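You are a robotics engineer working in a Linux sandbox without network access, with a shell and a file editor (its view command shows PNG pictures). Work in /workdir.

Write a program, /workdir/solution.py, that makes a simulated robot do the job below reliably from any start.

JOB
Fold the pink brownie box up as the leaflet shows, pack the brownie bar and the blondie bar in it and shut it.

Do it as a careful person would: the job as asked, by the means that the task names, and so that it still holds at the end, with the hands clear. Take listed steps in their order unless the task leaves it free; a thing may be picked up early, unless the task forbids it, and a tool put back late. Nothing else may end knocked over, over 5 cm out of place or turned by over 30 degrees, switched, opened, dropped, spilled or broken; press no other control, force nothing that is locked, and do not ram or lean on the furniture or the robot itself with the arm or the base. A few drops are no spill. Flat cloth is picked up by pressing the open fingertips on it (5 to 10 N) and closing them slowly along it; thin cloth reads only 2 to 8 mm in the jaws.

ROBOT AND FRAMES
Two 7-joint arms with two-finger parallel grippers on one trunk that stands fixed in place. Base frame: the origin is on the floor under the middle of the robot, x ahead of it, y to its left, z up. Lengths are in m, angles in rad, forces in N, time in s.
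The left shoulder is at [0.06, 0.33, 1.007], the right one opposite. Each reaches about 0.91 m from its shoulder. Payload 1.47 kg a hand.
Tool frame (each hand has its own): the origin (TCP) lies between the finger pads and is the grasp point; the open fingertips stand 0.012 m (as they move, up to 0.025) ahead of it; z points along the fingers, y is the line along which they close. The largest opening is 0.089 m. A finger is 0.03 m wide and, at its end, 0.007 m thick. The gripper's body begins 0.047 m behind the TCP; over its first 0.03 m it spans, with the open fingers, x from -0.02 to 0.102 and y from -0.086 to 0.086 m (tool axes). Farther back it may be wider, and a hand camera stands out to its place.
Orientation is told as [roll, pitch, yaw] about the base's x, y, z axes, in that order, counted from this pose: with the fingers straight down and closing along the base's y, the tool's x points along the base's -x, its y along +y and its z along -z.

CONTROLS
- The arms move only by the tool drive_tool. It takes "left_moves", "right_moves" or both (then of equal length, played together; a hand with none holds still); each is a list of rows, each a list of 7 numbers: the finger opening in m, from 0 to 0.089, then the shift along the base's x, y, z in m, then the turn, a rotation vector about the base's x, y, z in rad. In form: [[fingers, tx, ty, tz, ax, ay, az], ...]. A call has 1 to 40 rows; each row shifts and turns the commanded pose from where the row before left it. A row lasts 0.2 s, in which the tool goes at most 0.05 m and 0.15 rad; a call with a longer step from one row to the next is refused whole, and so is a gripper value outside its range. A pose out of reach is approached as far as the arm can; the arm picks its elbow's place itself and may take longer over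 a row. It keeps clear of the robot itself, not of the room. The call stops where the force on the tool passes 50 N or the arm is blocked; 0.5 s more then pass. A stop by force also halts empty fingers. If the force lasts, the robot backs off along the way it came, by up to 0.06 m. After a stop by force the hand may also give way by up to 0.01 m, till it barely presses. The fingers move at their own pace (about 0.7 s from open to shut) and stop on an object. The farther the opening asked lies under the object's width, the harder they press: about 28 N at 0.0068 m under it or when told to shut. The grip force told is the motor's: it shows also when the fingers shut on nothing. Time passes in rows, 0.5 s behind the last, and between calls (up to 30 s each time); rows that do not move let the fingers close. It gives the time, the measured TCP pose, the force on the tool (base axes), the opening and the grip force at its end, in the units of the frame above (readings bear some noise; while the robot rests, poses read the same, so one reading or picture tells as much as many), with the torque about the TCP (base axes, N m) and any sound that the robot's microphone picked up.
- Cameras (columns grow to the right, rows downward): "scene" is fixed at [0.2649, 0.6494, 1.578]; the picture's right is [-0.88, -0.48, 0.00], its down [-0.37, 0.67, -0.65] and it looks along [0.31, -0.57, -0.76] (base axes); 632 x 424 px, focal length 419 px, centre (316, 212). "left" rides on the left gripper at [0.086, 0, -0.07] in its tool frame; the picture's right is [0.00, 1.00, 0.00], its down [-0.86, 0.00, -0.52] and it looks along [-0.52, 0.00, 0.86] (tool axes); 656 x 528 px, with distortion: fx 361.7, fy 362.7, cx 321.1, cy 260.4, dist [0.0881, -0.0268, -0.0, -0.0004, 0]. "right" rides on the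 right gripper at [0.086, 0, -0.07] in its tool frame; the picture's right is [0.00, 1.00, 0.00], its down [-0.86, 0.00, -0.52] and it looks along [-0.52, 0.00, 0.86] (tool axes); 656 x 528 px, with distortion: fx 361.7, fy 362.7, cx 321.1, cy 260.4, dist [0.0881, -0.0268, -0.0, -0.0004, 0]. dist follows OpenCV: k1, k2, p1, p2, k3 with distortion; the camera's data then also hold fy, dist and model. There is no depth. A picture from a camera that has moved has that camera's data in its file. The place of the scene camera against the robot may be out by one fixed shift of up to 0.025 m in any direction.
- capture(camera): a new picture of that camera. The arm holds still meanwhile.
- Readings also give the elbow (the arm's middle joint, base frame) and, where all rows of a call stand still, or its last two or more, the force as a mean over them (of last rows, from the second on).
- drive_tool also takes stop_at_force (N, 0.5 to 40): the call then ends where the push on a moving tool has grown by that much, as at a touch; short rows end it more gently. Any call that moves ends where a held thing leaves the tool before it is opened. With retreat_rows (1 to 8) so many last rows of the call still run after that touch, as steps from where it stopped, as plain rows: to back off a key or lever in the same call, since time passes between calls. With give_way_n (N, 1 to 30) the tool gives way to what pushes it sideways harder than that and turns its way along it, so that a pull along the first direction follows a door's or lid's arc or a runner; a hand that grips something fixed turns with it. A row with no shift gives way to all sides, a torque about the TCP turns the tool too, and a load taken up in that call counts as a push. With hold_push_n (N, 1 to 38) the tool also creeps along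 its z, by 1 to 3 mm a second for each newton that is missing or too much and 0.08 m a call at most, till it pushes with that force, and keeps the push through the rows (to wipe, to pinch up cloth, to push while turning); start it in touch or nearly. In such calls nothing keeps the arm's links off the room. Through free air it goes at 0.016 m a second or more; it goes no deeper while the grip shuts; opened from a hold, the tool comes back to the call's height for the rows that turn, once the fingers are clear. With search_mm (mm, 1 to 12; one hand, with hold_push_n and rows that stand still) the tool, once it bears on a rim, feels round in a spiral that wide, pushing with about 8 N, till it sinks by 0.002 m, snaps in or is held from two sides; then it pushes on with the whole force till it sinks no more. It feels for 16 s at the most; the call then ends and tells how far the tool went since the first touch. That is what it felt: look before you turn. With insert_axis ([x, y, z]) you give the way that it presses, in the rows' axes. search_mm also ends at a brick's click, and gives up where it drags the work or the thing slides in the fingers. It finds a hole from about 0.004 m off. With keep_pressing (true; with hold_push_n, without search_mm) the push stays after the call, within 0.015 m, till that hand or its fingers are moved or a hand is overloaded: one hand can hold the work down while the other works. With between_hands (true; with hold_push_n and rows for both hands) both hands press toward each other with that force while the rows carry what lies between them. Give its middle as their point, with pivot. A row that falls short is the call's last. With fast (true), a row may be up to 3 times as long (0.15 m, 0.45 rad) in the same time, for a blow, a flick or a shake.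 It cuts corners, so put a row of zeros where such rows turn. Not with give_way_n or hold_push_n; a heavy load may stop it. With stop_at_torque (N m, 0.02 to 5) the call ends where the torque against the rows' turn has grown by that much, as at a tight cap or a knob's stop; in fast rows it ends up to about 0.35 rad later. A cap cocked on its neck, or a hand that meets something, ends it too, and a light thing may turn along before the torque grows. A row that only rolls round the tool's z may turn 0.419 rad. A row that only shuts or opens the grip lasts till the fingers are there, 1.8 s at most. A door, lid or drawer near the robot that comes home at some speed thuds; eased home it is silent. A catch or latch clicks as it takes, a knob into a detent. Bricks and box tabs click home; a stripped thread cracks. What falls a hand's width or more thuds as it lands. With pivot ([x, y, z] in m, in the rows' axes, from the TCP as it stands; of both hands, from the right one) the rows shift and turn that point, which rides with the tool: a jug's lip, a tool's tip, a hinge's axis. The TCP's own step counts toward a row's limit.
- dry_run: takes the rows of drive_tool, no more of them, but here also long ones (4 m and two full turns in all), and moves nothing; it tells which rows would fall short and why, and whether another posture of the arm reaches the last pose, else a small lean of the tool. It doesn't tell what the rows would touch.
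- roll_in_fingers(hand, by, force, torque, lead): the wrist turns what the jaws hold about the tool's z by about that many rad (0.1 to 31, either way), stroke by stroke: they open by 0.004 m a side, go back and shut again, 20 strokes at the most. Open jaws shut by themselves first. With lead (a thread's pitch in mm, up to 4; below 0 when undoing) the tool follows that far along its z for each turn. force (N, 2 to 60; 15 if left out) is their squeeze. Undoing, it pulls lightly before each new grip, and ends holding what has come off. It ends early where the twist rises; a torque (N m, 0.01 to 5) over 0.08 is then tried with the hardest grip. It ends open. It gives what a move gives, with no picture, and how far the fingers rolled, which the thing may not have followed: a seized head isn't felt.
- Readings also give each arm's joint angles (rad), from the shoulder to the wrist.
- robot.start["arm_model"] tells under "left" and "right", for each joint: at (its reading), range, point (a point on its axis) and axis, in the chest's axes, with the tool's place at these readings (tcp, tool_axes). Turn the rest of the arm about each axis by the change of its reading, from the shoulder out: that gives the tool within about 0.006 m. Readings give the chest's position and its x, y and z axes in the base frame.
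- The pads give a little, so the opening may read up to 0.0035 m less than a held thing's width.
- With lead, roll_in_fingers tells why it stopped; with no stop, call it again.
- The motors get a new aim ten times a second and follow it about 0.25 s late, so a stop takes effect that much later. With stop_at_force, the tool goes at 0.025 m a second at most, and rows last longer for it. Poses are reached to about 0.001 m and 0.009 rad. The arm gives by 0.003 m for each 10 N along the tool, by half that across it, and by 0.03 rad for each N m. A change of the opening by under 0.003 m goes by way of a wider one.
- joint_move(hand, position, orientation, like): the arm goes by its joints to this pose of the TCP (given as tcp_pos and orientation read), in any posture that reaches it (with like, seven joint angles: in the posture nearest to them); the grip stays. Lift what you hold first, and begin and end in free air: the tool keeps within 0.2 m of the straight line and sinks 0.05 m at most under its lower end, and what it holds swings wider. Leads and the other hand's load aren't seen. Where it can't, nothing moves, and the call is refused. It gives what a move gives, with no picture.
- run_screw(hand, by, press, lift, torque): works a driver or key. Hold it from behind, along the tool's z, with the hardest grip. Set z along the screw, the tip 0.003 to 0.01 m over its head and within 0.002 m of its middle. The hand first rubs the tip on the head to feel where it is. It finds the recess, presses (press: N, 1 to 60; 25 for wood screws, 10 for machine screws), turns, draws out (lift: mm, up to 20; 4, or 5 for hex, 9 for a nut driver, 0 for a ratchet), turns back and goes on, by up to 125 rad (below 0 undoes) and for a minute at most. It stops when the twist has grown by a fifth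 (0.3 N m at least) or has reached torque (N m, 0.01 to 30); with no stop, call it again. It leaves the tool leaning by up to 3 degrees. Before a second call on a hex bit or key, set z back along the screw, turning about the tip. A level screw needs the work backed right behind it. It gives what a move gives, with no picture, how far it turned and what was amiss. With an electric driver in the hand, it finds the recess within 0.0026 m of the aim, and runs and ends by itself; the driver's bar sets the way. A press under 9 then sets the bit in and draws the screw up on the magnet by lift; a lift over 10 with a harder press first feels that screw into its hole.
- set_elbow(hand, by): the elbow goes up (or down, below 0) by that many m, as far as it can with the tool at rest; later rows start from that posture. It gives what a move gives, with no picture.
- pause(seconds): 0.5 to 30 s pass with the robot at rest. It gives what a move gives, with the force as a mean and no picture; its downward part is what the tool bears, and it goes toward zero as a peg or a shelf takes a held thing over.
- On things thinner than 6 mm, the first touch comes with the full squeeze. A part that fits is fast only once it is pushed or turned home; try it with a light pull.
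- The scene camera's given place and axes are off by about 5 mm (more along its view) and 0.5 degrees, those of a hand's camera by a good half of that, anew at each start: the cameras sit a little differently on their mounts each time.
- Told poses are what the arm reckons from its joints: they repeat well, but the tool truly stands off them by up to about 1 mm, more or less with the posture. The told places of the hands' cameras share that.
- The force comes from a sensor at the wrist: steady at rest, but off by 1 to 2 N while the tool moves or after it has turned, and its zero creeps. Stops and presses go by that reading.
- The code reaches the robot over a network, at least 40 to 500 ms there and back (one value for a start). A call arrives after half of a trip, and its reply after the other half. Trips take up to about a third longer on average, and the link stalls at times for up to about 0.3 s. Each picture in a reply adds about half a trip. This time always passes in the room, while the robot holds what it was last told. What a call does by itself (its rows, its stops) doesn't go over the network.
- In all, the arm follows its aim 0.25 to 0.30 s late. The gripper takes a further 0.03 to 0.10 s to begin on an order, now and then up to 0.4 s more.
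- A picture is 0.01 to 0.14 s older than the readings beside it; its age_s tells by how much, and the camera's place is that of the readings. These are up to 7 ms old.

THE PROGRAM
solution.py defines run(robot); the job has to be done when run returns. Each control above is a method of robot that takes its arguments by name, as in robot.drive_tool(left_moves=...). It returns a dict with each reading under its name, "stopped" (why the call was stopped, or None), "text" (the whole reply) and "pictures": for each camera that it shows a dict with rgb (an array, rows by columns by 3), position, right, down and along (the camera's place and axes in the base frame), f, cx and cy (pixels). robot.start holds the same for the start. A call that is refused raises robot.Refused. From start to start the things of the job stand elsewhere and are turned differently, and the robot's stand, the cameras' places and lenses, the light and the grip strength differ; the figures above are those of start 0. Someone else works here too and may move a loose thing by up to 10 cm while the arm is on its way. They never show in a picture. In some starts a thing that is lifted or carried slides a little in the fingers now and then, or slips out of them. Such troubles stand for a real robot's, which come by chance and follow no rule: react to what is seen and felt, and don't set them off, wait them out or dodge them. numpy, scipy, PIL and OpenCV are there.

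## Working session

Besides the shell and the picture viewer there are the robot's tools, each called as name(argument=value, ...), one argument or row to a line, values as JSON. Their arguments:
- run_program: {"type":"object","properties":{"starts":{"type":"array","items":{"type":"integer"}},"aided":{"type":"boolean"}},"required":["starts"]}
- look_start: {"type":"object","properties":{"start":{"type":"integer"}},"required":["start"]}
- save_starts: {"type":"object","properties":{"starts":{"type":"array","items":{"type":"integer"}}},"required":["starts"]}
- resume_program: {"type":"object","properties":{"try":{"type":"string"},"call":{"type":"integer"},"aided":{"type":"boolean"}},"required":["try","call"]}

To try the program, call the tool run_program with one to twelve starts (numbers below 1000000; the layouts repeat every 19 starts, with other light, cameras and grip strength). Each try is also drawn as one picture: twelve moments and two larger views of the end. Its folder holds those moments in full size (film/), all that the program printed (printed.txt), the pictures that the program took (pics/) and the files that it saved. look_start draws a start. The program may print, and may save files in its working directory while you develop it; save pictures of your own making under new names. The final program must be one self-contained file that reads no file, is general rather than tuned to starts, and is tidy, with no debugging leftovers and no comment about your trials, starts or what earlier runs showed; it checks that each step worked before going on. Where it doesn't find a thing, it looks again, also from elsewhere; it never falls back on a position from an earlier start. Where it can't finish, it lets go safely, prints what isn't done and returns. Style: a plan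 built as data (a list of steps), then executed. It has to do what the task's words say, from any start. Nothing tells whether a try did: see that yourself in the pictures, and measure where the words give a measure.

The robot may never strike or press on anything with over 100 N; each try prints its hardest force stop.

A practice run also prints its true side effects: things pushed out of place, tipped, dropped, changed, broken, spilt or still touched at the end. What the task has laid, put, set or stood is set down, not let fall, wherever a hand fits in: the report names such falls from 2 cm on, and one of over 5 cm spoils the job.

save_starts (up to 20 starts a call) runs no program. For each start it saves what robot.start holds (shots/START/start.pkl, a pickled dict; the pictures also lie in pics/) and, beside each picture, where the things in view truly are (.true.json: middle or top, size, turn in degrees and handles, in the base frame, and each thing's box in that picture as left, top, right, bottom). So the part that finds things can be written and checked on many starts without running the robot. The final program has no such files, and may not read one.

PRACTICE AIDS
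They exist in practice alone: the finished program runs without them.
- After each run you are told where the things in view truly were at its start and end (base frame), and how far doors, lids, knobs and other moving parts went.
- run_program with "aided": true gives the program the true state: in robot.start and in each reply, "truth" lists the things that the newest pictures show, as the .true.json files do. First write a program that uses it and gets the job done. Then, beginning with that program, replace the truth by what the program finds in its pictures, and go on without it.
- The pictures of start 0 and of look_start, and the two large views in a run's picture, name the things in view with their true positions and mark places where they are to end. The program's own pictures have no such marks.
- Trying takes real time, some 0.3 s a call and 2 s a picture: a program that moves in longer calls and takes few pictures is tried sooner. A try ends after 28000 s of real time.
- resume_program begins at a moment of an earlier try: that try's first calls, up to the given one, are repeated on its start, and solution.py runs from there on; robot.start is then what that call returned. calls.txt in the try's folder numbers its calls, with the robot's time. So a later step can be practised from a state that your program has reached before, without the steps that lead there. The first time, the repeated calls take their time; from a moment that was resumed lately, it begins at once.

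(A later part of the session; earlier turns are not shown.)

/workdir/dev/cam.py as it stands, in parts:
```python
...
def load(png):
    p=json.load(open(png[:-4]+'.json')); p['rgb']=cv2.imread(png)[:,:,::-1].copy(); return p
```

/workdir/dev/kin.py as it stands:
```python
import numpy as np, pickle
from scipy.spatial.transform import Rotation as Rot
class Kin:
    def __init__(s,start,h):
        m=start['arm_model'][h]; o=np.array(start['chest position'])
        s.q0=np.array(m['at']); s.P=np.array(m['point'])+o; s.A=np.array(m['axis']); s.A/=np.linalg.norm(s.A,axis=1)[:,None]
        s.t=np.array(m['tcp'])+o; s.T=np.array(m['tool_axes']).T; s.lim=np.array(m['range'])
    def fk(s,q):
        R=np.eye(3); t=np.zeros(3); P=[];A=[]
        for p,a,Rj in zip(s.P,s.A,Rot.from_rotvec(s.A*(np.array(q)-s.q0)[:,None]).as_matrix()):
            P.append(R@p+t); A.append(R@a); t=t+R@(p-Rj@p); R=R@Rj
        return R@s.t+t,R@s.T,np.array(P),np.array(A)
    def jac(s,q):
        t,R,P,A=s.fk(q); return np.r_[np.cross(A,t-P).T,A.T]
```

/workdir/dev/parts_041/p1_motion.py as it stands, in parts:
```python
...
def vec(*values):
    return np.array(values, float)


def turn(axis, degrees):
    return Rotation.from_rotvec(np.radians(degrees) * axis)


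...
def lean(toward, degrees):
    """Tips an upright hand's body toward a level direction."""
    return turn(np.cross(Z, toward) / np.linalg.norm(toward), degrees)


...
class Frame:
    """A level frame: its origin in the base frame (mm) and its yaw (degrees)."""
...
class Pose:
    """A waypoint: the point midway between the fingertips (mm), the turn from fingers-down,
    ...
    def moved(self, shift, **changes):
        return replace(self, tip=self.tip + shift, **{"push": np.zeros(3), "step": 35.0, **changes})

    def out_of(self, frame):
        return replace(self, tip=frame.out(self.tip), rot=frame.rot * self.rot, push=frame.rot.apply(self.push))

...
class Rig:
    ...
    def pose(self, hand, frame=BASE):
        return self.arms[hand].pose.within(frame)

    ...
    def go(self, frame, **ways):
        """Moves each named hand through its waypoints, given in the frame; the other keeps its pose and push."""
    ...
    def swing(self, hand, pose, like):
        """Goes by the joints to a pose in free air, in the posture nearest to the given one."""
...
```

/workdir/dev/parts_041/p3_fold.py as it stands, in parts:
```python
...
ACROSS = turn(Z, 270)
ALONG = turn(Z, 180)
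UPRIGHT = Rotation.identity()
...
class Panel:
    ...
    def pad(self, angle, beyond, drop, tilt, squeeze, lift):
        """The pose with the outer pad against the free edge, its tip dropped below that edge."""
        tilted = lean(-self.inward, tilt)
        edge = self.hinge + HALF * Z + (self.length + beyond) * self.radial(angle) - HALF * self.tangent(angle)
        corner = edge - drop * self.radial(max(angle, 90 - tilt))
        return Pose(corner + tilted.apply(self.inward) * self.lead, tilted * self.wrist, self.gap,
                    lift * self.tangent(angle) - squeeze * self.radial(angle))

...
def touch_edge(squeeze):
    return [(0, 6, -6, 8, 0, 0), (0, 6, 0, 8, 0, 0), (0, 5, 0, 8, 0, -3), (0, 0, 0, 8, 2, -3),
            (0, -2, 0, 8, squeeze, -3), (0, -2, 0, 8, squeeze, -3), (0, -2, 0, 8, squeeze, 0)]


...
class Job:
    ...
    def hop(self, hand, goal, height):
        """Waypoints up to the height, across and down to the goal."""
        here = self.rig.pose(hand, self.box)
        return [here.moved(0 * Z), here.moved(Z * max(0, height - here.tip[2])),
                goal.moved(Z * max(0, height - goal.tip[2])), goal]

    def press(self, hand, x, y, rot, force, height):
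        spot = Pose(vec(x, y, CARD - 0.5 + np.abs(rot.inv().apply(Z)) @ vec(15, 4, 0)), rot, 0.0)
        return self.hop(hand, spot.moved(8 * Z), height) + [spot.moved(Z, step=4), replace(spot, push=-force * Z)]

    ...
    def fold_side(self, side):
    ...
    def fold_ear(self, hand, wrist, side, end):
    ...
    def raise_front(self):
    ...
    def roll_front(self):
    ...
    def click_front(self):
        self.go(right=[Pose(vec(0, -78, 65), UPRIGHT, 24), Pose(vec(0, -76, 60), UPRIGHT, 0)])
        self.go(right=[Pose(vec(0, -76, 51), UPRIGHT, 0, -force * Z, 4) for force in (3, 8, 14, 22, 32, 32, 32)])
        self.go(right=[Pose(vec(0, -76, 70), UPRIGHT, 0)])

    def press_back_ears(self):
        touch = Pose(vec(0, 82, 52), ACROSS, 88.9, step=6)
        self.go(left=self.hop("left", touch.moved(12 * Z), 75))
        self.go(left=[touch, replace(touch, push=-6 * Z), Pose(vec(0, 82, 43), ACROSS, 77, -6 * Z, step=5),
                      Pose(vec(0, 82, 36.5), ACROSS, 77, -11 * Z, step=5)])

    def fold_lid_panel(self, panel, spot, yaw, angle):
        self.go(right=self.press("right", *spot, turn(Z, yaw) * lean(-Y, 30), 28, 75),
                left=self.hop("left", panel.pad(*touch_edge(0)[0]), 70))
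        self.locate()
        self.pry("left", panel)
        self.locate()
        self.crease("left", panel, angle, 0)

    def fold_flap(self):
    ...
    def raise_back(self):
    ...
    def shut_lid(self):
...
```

View /workdir/m.png

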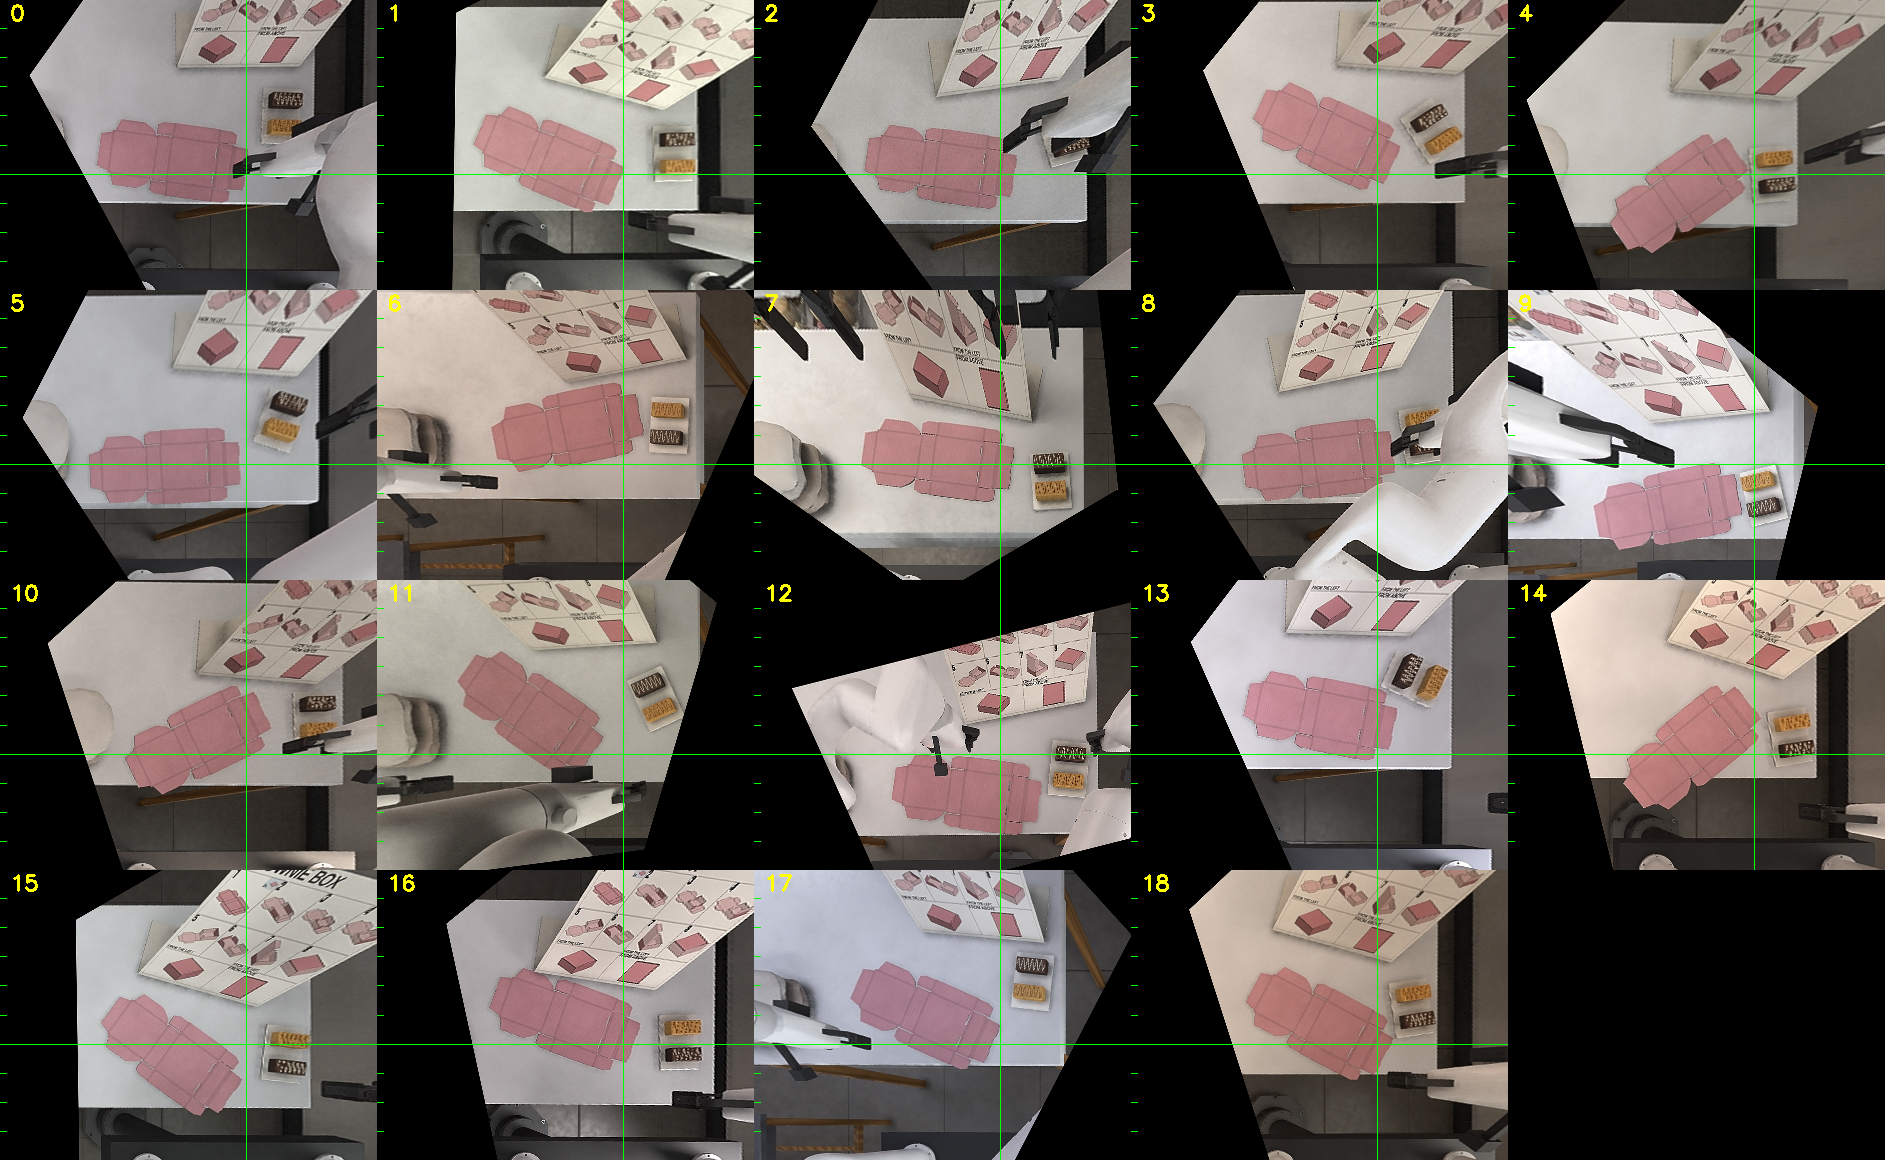

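```bash
cd /workdir/dev; cat > fake.py <<'E'
# kinematic stand-in for the robot: min-norm IK, no contacts
import pickle,sys,numpy as np
from scipy.spatial.transform import Rotation as Rot
from kin import Kin
DOWN=np.diag([-1.,1,-1])
class Fake:
    class Refused(Exception): pass
    def __init__(s,n=7):
        s.start=pickle.load(open(f'/workdir/shots/{n}/start.pkl','rb')); s.H=('left','right'); s.t=0
        s.K={h:Kin(s.start,h) for h in s.H}; s.q={h:s.K[h].q0.copy() for h in s.H}
        s.p={h:np.array(s.start[h+'_tcp_pos']) for h in s.H}; s.R={h:Rot.from_euler('xyz',s.start[h+'_orientation']) for h in s.H}; s.g={h:.0889 for h in s.H}
        s.rec=[]; s.tag=''; s.last={}
    def ik(s,h,n=4):
        k=s.K[h]; q=s.q[h]; G=s.R[h].as_matrix()@DOWN
        for i in range(n):
            t,R,P,A=k.fk(q); e=np.r_[s.p[h]-t,Rot.from_matrix(G@R.T).as_rotvec()]
            if np.abs(e).max()<4e-4: break
            J=np.r_[np.cross(A,t-P).T,A.T]; d=J.T@np.linalg.solve(J@J.T+1e-5*np.eye(6),e); d*=min(1,.3/np.abs(d).max())
            q=np.clip(q+d,*k.lim.T); q[3]=max(q[3],.42)
        s.q[h]=q; s.last[h]=dict(q=q,P=P*1e3,t=t*1e3,R=R,g=s.g[h]*1e3,err=np.linalg.norm(e[:3])*1e3)
    def reply(s):
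        r=dict(stopped=None,text='',t=s.t)
        for h in s.H: r.update({h+'_tcp_pos':list(s.p[h]),h+'_orientation':list(s.R[h].as_euler('xyz')),h+'_joint angles':list(s.q[h]),h+'_gripper_width':s.g[h],h+'_wrist_force':list(np.random.randn(3)*20),h+'_gripper_force':20})
        return r
    def drive_tool(s,**kw):
        n=len(kw.get('left_moves') or kw['right_moves']); assert n<=40
        for i in range(n):
            for h in s.H:
                if h+'_moves' in kw:
                    r=kw[h+'_moves'][i]
                    if np.linalg.norm(r[1:4])>.05 or np.linalg.norm(r[4:])>.15 or not 0<=r[0]<=.089: raise s.Refused(f'{s.tag} {h} row {i} {r}')
                    s.g[h]=r[0]; s.p[h]=s.p[h]+r[1:4]; s.R[h]=Rot.from_rotvec(r[4:])*s.R[h]
                    if np.abs(r[1:]).max()>1e-5 or h not in s.last: s.ik(h,6)
                    else: s.last[h]=dict(s.last[h],g=r[0]*1e3)
            s.rec.append((s.tag,dict(s.last)))
        s.t+=n*.2+.7; return s.reply()
    def joint_move(s,hand,position,orientation,like):
        s.q[hand]=np.array(like,float); s.p[hand]=np.array(position); s.R[hand]=Rot.from_euler('xyz',orientation); s.ik(hand,40); s.t+=4; return s.reply()
E
cat > reach.py <<'E'
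from fake import *
exec(open('parts/p1_motion.py').read()+open('parts/p3_fold.py').read())
np.set_printoptions(precision=2,suppress=True,linewidth=200)
Job.locate=lambda s:None
def seq(x,y,yaw):
    f=Fake(); job=Job(f); rig=job.rig; job.box=Frame(vec(x,y,783.8),yaw)
    rig.swing('right',Pose(vec(0,-200,200),UPRIGHT,0).out_of(job.box),[0.2,0,0.2,2.0,0,1.2,-2.6])
    job.go(left=[Pose(vec(-100,60,200),turn(Z,a),30) for a in (90,180,270)])
    f.tag='sides'; job.fold_side(-1); job.fold_side(1)
    f.tag='bears'; job.go(right=job.press("right",0,-35,lean(-Y,25),15,15))
    job.fold_ear('left',ALONG,1,1); job.fold_ear('left',ALONG,-1,1)
    f.tag='fears'; job.go(right=job.hop('right',Pose(vec(0,-100,90),UPRIGHT,0),90),left=job.press("left",0,35,lean(Y,15)*ACROSS,25,75))
    job.fold_ear('right',UPRIGHT,1,-1); job.fold_ear('right',UPRIGHT,-1,-1)
    f.tag='front'; job.raise_front(); job.press_back_ears()
    f.tag='roll'; job.roll_front(); job.click_front()
    job.go(left=[job.rig.pose('left',job.box).moved(50*Z)])
    near=Panel(vec(-71.8,235,0),X,37.7,ACROSS); far=Panel(vec(71.8,235,0),-X,37.7,ACROSS)
    f.tag='nearw'; job.go(left=job.hop('left',near.pad(*touch_edge(0)[0]),80)); job.fold_lid_panel(near,(35,190),0,92)
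    job.go(right=[rig.pose('right',job.box).moved(vec(0,-40,80))])
    f.tag='farw'; job.go(left=job.hop('left',far.pad(*touch_edge(0)[0]),60)); job.fold_lid_panel(far,(-10,185),-25,92)
    f.tag='flap'; job.fold_flap(); f.tag='back'; job.raise_back(); f.tag='shut'; job.shut_lid()
    return f
for a in eval(sys.argv[1]):
    f=seq(*a); print(a,round(f.t))
    for h in f.H:
        Q=np.array([r[h]['q'] for t,r in f.rec]); E={}
        for t,r in f.rec:
            if r[h]['err']>1.5 or r[h]['q'][3]<.7: E[t]=max(E.get(t,0),round(r[h]['err']))
        print('  ',h[0],Q.min(0),Q.max(0),round(min(r[h]['P'][3,2] for t,r in f.rec)),E)
E
time python3 reach.py '[(491,127,-7),(590,220,0),(590,170,0),(540,230,0),(500,230,0),(400,280,0),(400,100,0),(590,100,0)]'
```

```text
(491, 127, -7) 289
   l [-1.06 -0.55 -0.39  1.48 -0.39  0.38 -2.31] [1.04 0.7  1.41 2.75 0.53 1.44 2.13] 1203 {}
   r [-0.2  -0.03  0.02  0.93 -0.53  0.15 -3.03] [ 0.94  1.13  0.79  2.42  0.63  1.4  -1.64] 1085 {}
(590, 220, 0) 289
   l [-0.47 -0.41 -0.55  0.94 -0.65  0.41 -2.33] [1.03 0.96 0.1  2.54 0.58 1.6  2.15] 1135 {}
   r [ 0.2   0.42 -0.1   0.42 -0.2   0.47 -2.81] [1.79 2.06 3.05 2.65 3.05 3.11 3.05] 828 {'fears': 205, 'roll': 228, 'nearw': 679, 'farw': 590, 'flap': 563, 'back': 519, 'shut': 482}
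(590, 170, 0) 289
   l [-0.38 -0.4  -0.5   0.84 -0.61  0.42 -2.32] [1.04 1.   0.12 2.5  0.58 1.61 2.21] 1122 {}
   r [ 0.02  0.34  0.13  0.42 -0.49  0.33 -2.87] [ 0.89  1.78  0.57  2.    0.2   1.69 -1.83] 896 {'fears': 0, 'nearw': 437, 'farw': 277, 'flap': 351, 'back': 336}
(540, 230, 0) 289
   l [-0.8  -0.44 -0.47  1.36 -0.64  0.38 -2.32] [1.03 0.72 0.6  2.71 0.45 1.44 2.16] 1192 {}
   r [ 0.12  0.35  0.08  0.42 -0.45  0.33 -2.73] [ 1.03  1.8   0.54  1.98  0.19  1.7  -1.72] 893 {'nearw': 461, 'farw': 388, 'flap': 405, 'back': 406, 'shut': 146}
(500, 230, 0) 289
   l [-1.22 -0.6  -0.4   1.6  -0.39  0.37 -2.32] [1.03 0.63 1.28 2.84 0.54 1.42 2.08] 1216 {}
   r [ 0.13  0.26  0.08  0.42 -0.46  0.28 -2.75] [ 1.03  1.73  0.58  2.1   0.25  1.59 -1.67] 914 {'nearw': 385, 'farw': 285, 'flap': 320, 'back': 299}
(400, 280, 0) 289
   l [-3.05 -1.11 -0.38  1.93 -0.7   0.59 -2.3 ] [1.03 0.78 3.05 3.16 1.   1.66 2.12] 1180 {'sides': 7, 'back': 3}
   r [ 0.23  0.1  -0.    0.42 -0.43  0.15 -2.59] [ 1.25  1.75  0.65  2.25  0.32  1.78 -1.45] 913 {'nearw': 373, 'farw': 211, 'flap': 309, 'back': 258, 'shut': 18}
(400, 100, 0) 289
   l [-2.66 -1.28 -0.37  1.82 -0.89  0.46 -2.29] [1.04 1.12 2.55 3.11 1.02 1.44 2.28] 1105 {}
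   r [-0.96 -0.53  0.08  1.55 -0.28  0.08 -3.05] [ 0.99  0.86  1.91  2.68  0.82  1.19 -1.59] 1163 {}
(590, 100, 0) 289
   l [-0.16 -0.39 -0.44  0.42 -0.52  0.4  -2.32] [1.04 1.34 0.07 2.53 0.66 1.97 2.27] 1035 {'sides': 35, 'shut': 64}
   r [-0.24  0.2   0.09  0.42 -0.57  0.28 -3.05] [ 0.75  1.66  0.76  2.19  0.37  1.35 -1.89] 933 {'nearw': 274, 'farw': 102, 'flap': 0, 'back': 59}
real	0m11.910s
user	0m11.578s
sys	0m0.152s
```

```bash
cd /workdir
sed -n '/^def run/,$p' runs/016_start14/solution.py | cut -c1-220; cut -c1-200 runs/016_start14/log.txt | head -20
```

```text
def run(robot):
    A=Arms(robot,(0,0),0)
    c0=np.array([543,181,0.]); y0=39; c1=np.array([565,220,0.])
    def P(f,p): return c0+(c1-c0)*f+E('z',y0*(1-f)).apply(p)
    RL=E('x',-42)*E('z',180); RR=E('x',42)
    a=np.array([50,175,0.]); b=np.array([-20,-158,0.]); Z=np.array([0,0,1.])
    A.go(left=[(P(0,a+200*Z),E('z',90),0),(None,E('z',179)),(P(0,a+30*Z),RL)],right=[(P(0,b+120*Z),RR,0),(P(0,b+30*Z),)],tag='zero')
    fs=np.linspace(0,1,20)
    A.go(left=[(P(0,a+9*Z),)]+[(P(0,a+5*Z),)]+[(P(f,a+1*Z),) for f in fs],right=[(P(0,b+9*Z),)]+[(P(0,b+5*Z),)]+[(P(f,b+1*Z),) for f in fs],tag='drag')
    A.go(left=[(P(1,a+30*Z),)],right=[(P(1,b+30*Z),)],v=10,tag='up')
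6.8 zero l[471.1 348.5  29.8] F[-1.3  0.   1.4] r[626.7  45.6  30.2] F[ 0.1  0.  -0.2] box[543. 181.   1.] 39.0,0 
11.8 drag l[613.8 396.6   6.4] F[-5.7  1.5 11.4] r[548.5  61.5   5.6] F[ 1.5 -1.1  5.8] box[565. 204.   1.] 13.0,0 FL=0.5
13.1 up l[614.6 394.7  29.7] F[-1.3  0.3  1.6] r[545.4  62.2  30.2] F[-0.2 -0.1 -0.3] box[565. 204.   1.] 13.0,0 FL=0.5
```

```bash
cd /workdir; ls; ls dev dev/parts; wc -l dev/parts/*; cat dev/parts/p1_motion.py
```

```text
dev
m.png
m2.png
pics
runs
shots
solution.py
start0
dev:
base0.py
base1.py
cam.py
clear.py
fake.py
fitk.py
kin.py
log.sh
main.py
maps.py
mk.py
mont.py
ortho.py
parts
parts_041
q.py
reach.py

dev/parts:
dbg.py
p1_motion.py
p3_fold.py
   60 dev/parts/dbg.py
  218 dev/parts/p1_motion.py
  242 dev/parts/p3_fold.py
  520 total
import re
import numpy as np
import cv2
from dataclasses import dataclass, field, replace
from scipy.optimize import least_squares
from scipy.spatial.transform import Rotation

HANDS = ("left", "right")
X, Y, Z = np.eye(3)


class Trouble(Exception):
    """A step that did not work."""


def vec(*values):
    return np.array(values, float)


def turn(axis, degrees):
    return Rotation.from_rotvec(np.radians(degrees) * axis)


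def cos(degrees):
    return np.cos(np.radians(degrees))


def sin(degrees):
    return np.sin(np.radians(degrees))


def lean(toward, degrees):
    """Tips an upright hand's body toward a level direction."""
    return turn(np.cross(Z, toward) / np.linalg.norm(toward), degrees)


@dataclass
class Frame:
    """A level frame: its origin in the base frame (mm) and its yaw (degrees)."""
    origin: np.ndarray
    yaw: float

    @property
    def rot(self):
        return turn(Z, self.yaw)

    def out(self, points):
        return self.origin + self.rot.apply(points)

    def into(self, points):
        return self.rot.inv().apply(points - self.origin)


BASE = Frame(np.zeros(3), 0.0)


# ---------------------------------------------------------------- motion

@dataclass
class Pose:
    """A waypoint: the point midway between the fingertips (mm), the turn from fingers-down,
    the opening (mm), the force to exert there (N) and the longest step per row (mm)."""
    tip: np.ndarray
    rot: Rotation
    gap: float
    push: np.ndarray = field(default_factory=lambda: np.zeros(3))
    step: float = 35.0

    def moved(self, shift, **changes):
        return replace(self, tip=self.tip + shift, **{"push": np.zeros(3), "step": 35.0, **changes})

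    def out_of(self, frame):
        return replace(self, tip=frame.out(self.tip), rot=frame.rot * self.rot, push=frame.rot.apply(self.push))

    def within(self, frame):
        back = frame.rot.inv()
        return replace(self, tip=frame.into(self.tip), rot=back * self.rot, push=back.apply(self.push))


def tip_length(gap):
    """How far the fingertips stand ahead of the TCP: the fingers swing on 55 mm links."""
    return np.sqrt(55.0 ** 2 - (gap / 2 - 8.95) ** 2) - 30.0


class Arm:
    """One arm: its kinematics, its springiness and the pose that it was last told."""
    JOINT_STIFFNESS = vec(1600, 1150, 800, 900, 1500, 650, 1500)
    GIVE_ALONG, GIVE_ACROSS = 0.26, 0.19

    def __init__(self, name, start):
        model = start["arm_model"][name]
        chest, axes = vec(*start["chest position"]), np.array(start["chest axes"])
        self.name = name
        self.zero = np.array(model["at"])
        self.limits = np.array(model["range"])
        self.points = chest + np.array(model["point"]) @ axes
        self.axes = np.array(model["axis"]) @ axes
        self.axes /= np.linalg.norm(self.axes, axis=1)[:, None]
        self.tool_point = chest + np.array(model["tcp"]) @ axes
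        self.tool_axes = (np.array(model["tool_axes"]) @ axes).T
        self.joints = self.zero
        self.adopt(start, float(np.clip(start[name + "_gripper_width"] * 1e3, 0, 88.9)))

    def adopt(self, reply, gap):
        """Takes the measured pose as the commanded one."""
        self.tcp = vec(*reply[self.name + "_tcp_pos"]) * 1e3
        self.rot = Rotation.from_euler("xyz", reply[self.name + "_orientation"])
        self.pose = Pose(self.tcp - self.rot.apply(Z) * tip_length(gap), self.rot, gap)

    def forward(self, joints):
        """The TCP (m), the tool's axes, the joints' points and the Jacobian."""
        rot, shift, points, axes = np.eye(3), np.zeros(3), [], []
        turns = Rotation.from_rotvec(self.axes * (joints - self.zero)[:, None]).as_matrix()
        for point, axis, own in zip(self.points, self.axes, turns):
            points.append(rot @ point + shift)
            axes.append(rot @ axis)
            shift, rot = shift + rot @ (point - own @ point), rot @ own
        tcp, points, axes = rot @ self.tool_point + shift, np.array(points), np.array(axes)
        return tcp, rot @ self.tool_axes, points, np.vstack([np.cross(axes, tcp - points).T, axes.T])

    def compliance(self):
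        """How far the tool gives under a force, in mm per N."""
        _, axes, _, jacobian = self.forward(self.joints)
        along = np.outer(axes[:, 2], axes[:, 2])
        return (1e3 * jacobian[:3] / self.JOINT_STIFFNESS @ jacobian[:3].T
                + self.GIVE_ALONG * along + self.GIVE_ACROSS * (np.eye(3) - along))

    def sample(self, waypoints):
        """Cuts the way through the waypoints into one pose per row."""
        poses, last = [], self.pose
        for goal in waypoints:
            swing = (goal.rot * last.rot.inv()).as_rotvec()
            count = max(1, int(np.ceil(max(np.linalg.norm(goal.tip - last.tip) / goal.step,
                                           np.linalg.norm(goal.push - last.push) / 10,
                                           np.linalg.norm(swing) / 0.14, abs(goal.gap - last.gap) / 24))))
            for part in np.arange(1, count + 1) / count:
                poses.append(Pose(last.tip + part * (goal.tip - last.tip),
                                  Rotation.from_rotvec(part * swing) * last.rot,
                                  last.gap + part * (goal.gap - last.gap),
                                  last.push + part * (goal.push - last.push), goal.step + 1))
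            last = goal
        return poses

    def rows(self, poses):
        """The rows for these poses; a push is made by aiming past the touch by the arm's give."""
        give, rows = self.compliance(), []
        for pose in poses:
            tcp = pose.tip + pose.rot.apply(Z) * tip_length(pose.gap) + give @ pose.push
            row = [pose.gap / 1e3, *(tcp - self.tcp) / 1e3, *(pose.rot * self.rot.inv()).as_rotvec()]
            rows.append([float(value) for value in row])
            self.tcp, self.rot, self.pose = tcp, pose.rot, pose
        return rows


class Rig:
    """Both arms, driven through waypoints."""

    def __init__(self, robot):
        self.robot = robot
        self.reply = robot.start
        self.arms = {hand: Arm(hand, robot.start) for hand in HANDS}
        self.heard = ""
        self.carrying = False
        self.note(robot.start)

    def note(self, reply):
        self.reply = reply
        self.heard += reply["text"]
        for hand, arm in self.arms.items():
            arm.joints = vec(*reply[hand + "_joint angles"])

    def pose(self, hand, frame=BASE):
        return self.arms[hand].pose.within(frame)

    def force(self, hand, frame=BASE):
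        return frame.rot.inv().apply(self.reply[hand + "_wrist_force"])

    def opening(self, hand):
        return self.reply[hand + "_gripper_width"] * 1e3

    def tip(self, hand, frame=BASE):
        """The measured point midway between the fingertips."""
        rot = Rotation.from_euler("xyz", self.reply[hand + "_orientation"])
        return frame.into(vec(*self.reply[hand + "_tcp_pos"]) * 1e3 - rot.apply(Z) * tip_length(self.opening(hand)))

    def go(self, frame, **ways):
        """Moves each named hand through its waypoints, given in the frame; the other keeps its pose and push."""
        ways = {hand: [pose.out_of(frame) for pose in ways.get(hand, ())] for hand in HANDS}
        while any(ways.values()):
            tracks = {hand: arm.sample(ways[hand]) or [arm.pose] for hand, arm in self.arms.items()}
            total = max(map(len, tracks.values()))
            for track in tracks.values():
                track += [track[-1]] * (total - len(track))
            done = min(40, total)
            self.note(self.robot.drive_tool(**{hand + "_moves": self.arms[hand].rows(track[:done])
                                               for hand, track in tracks.items()}))
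            stop = self.reply["stopped"] or ("a pose is out of reach" if "out of reach" in self.reply["text"] else "")
            if stop:
                for arm in self.arms.values():
                    arm.adopt(self.reply, arm.pose.gap)
                if "left the tool" not in stop or self.carrying:
                    raise Trouble(stop)
                row = re.search(r"row (\d+)", stop)
                done = min(int(row.group(1)) if row else done, total - 1)
                for hand, arm in self.arms.items():
                    arm.adopt(self.reply, tracks[hand][done].gap)
            ways = {hand: track[done:] for hand, track in tracks.items()}

    def swing(self, hand, pose, like):
        """Goes by the joints to a pose in free air, in the posture nearest to the given one."""
        arm = self.arms[hand]
        tcp = pose.tip + pose.rot.apply(Z) * tip_length(arm.pose.gap)
        self.note(self.robot.joint_move(hand=hand, position=(tcp / 1e3).tolist(),
                                        orientation=pose.rot.as_euler("xyz").tolist(), like=list(like)))
        arm.adopt(self.reply, arm.pose.gap)
        if self.reply["stopped"]:
            raise Trouble(self.reply["stopped"])
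        arm.tcp, arm.rot, arm.pose = tcp, pose.rot, replace(pose, gap=arm.pose.gap)
```

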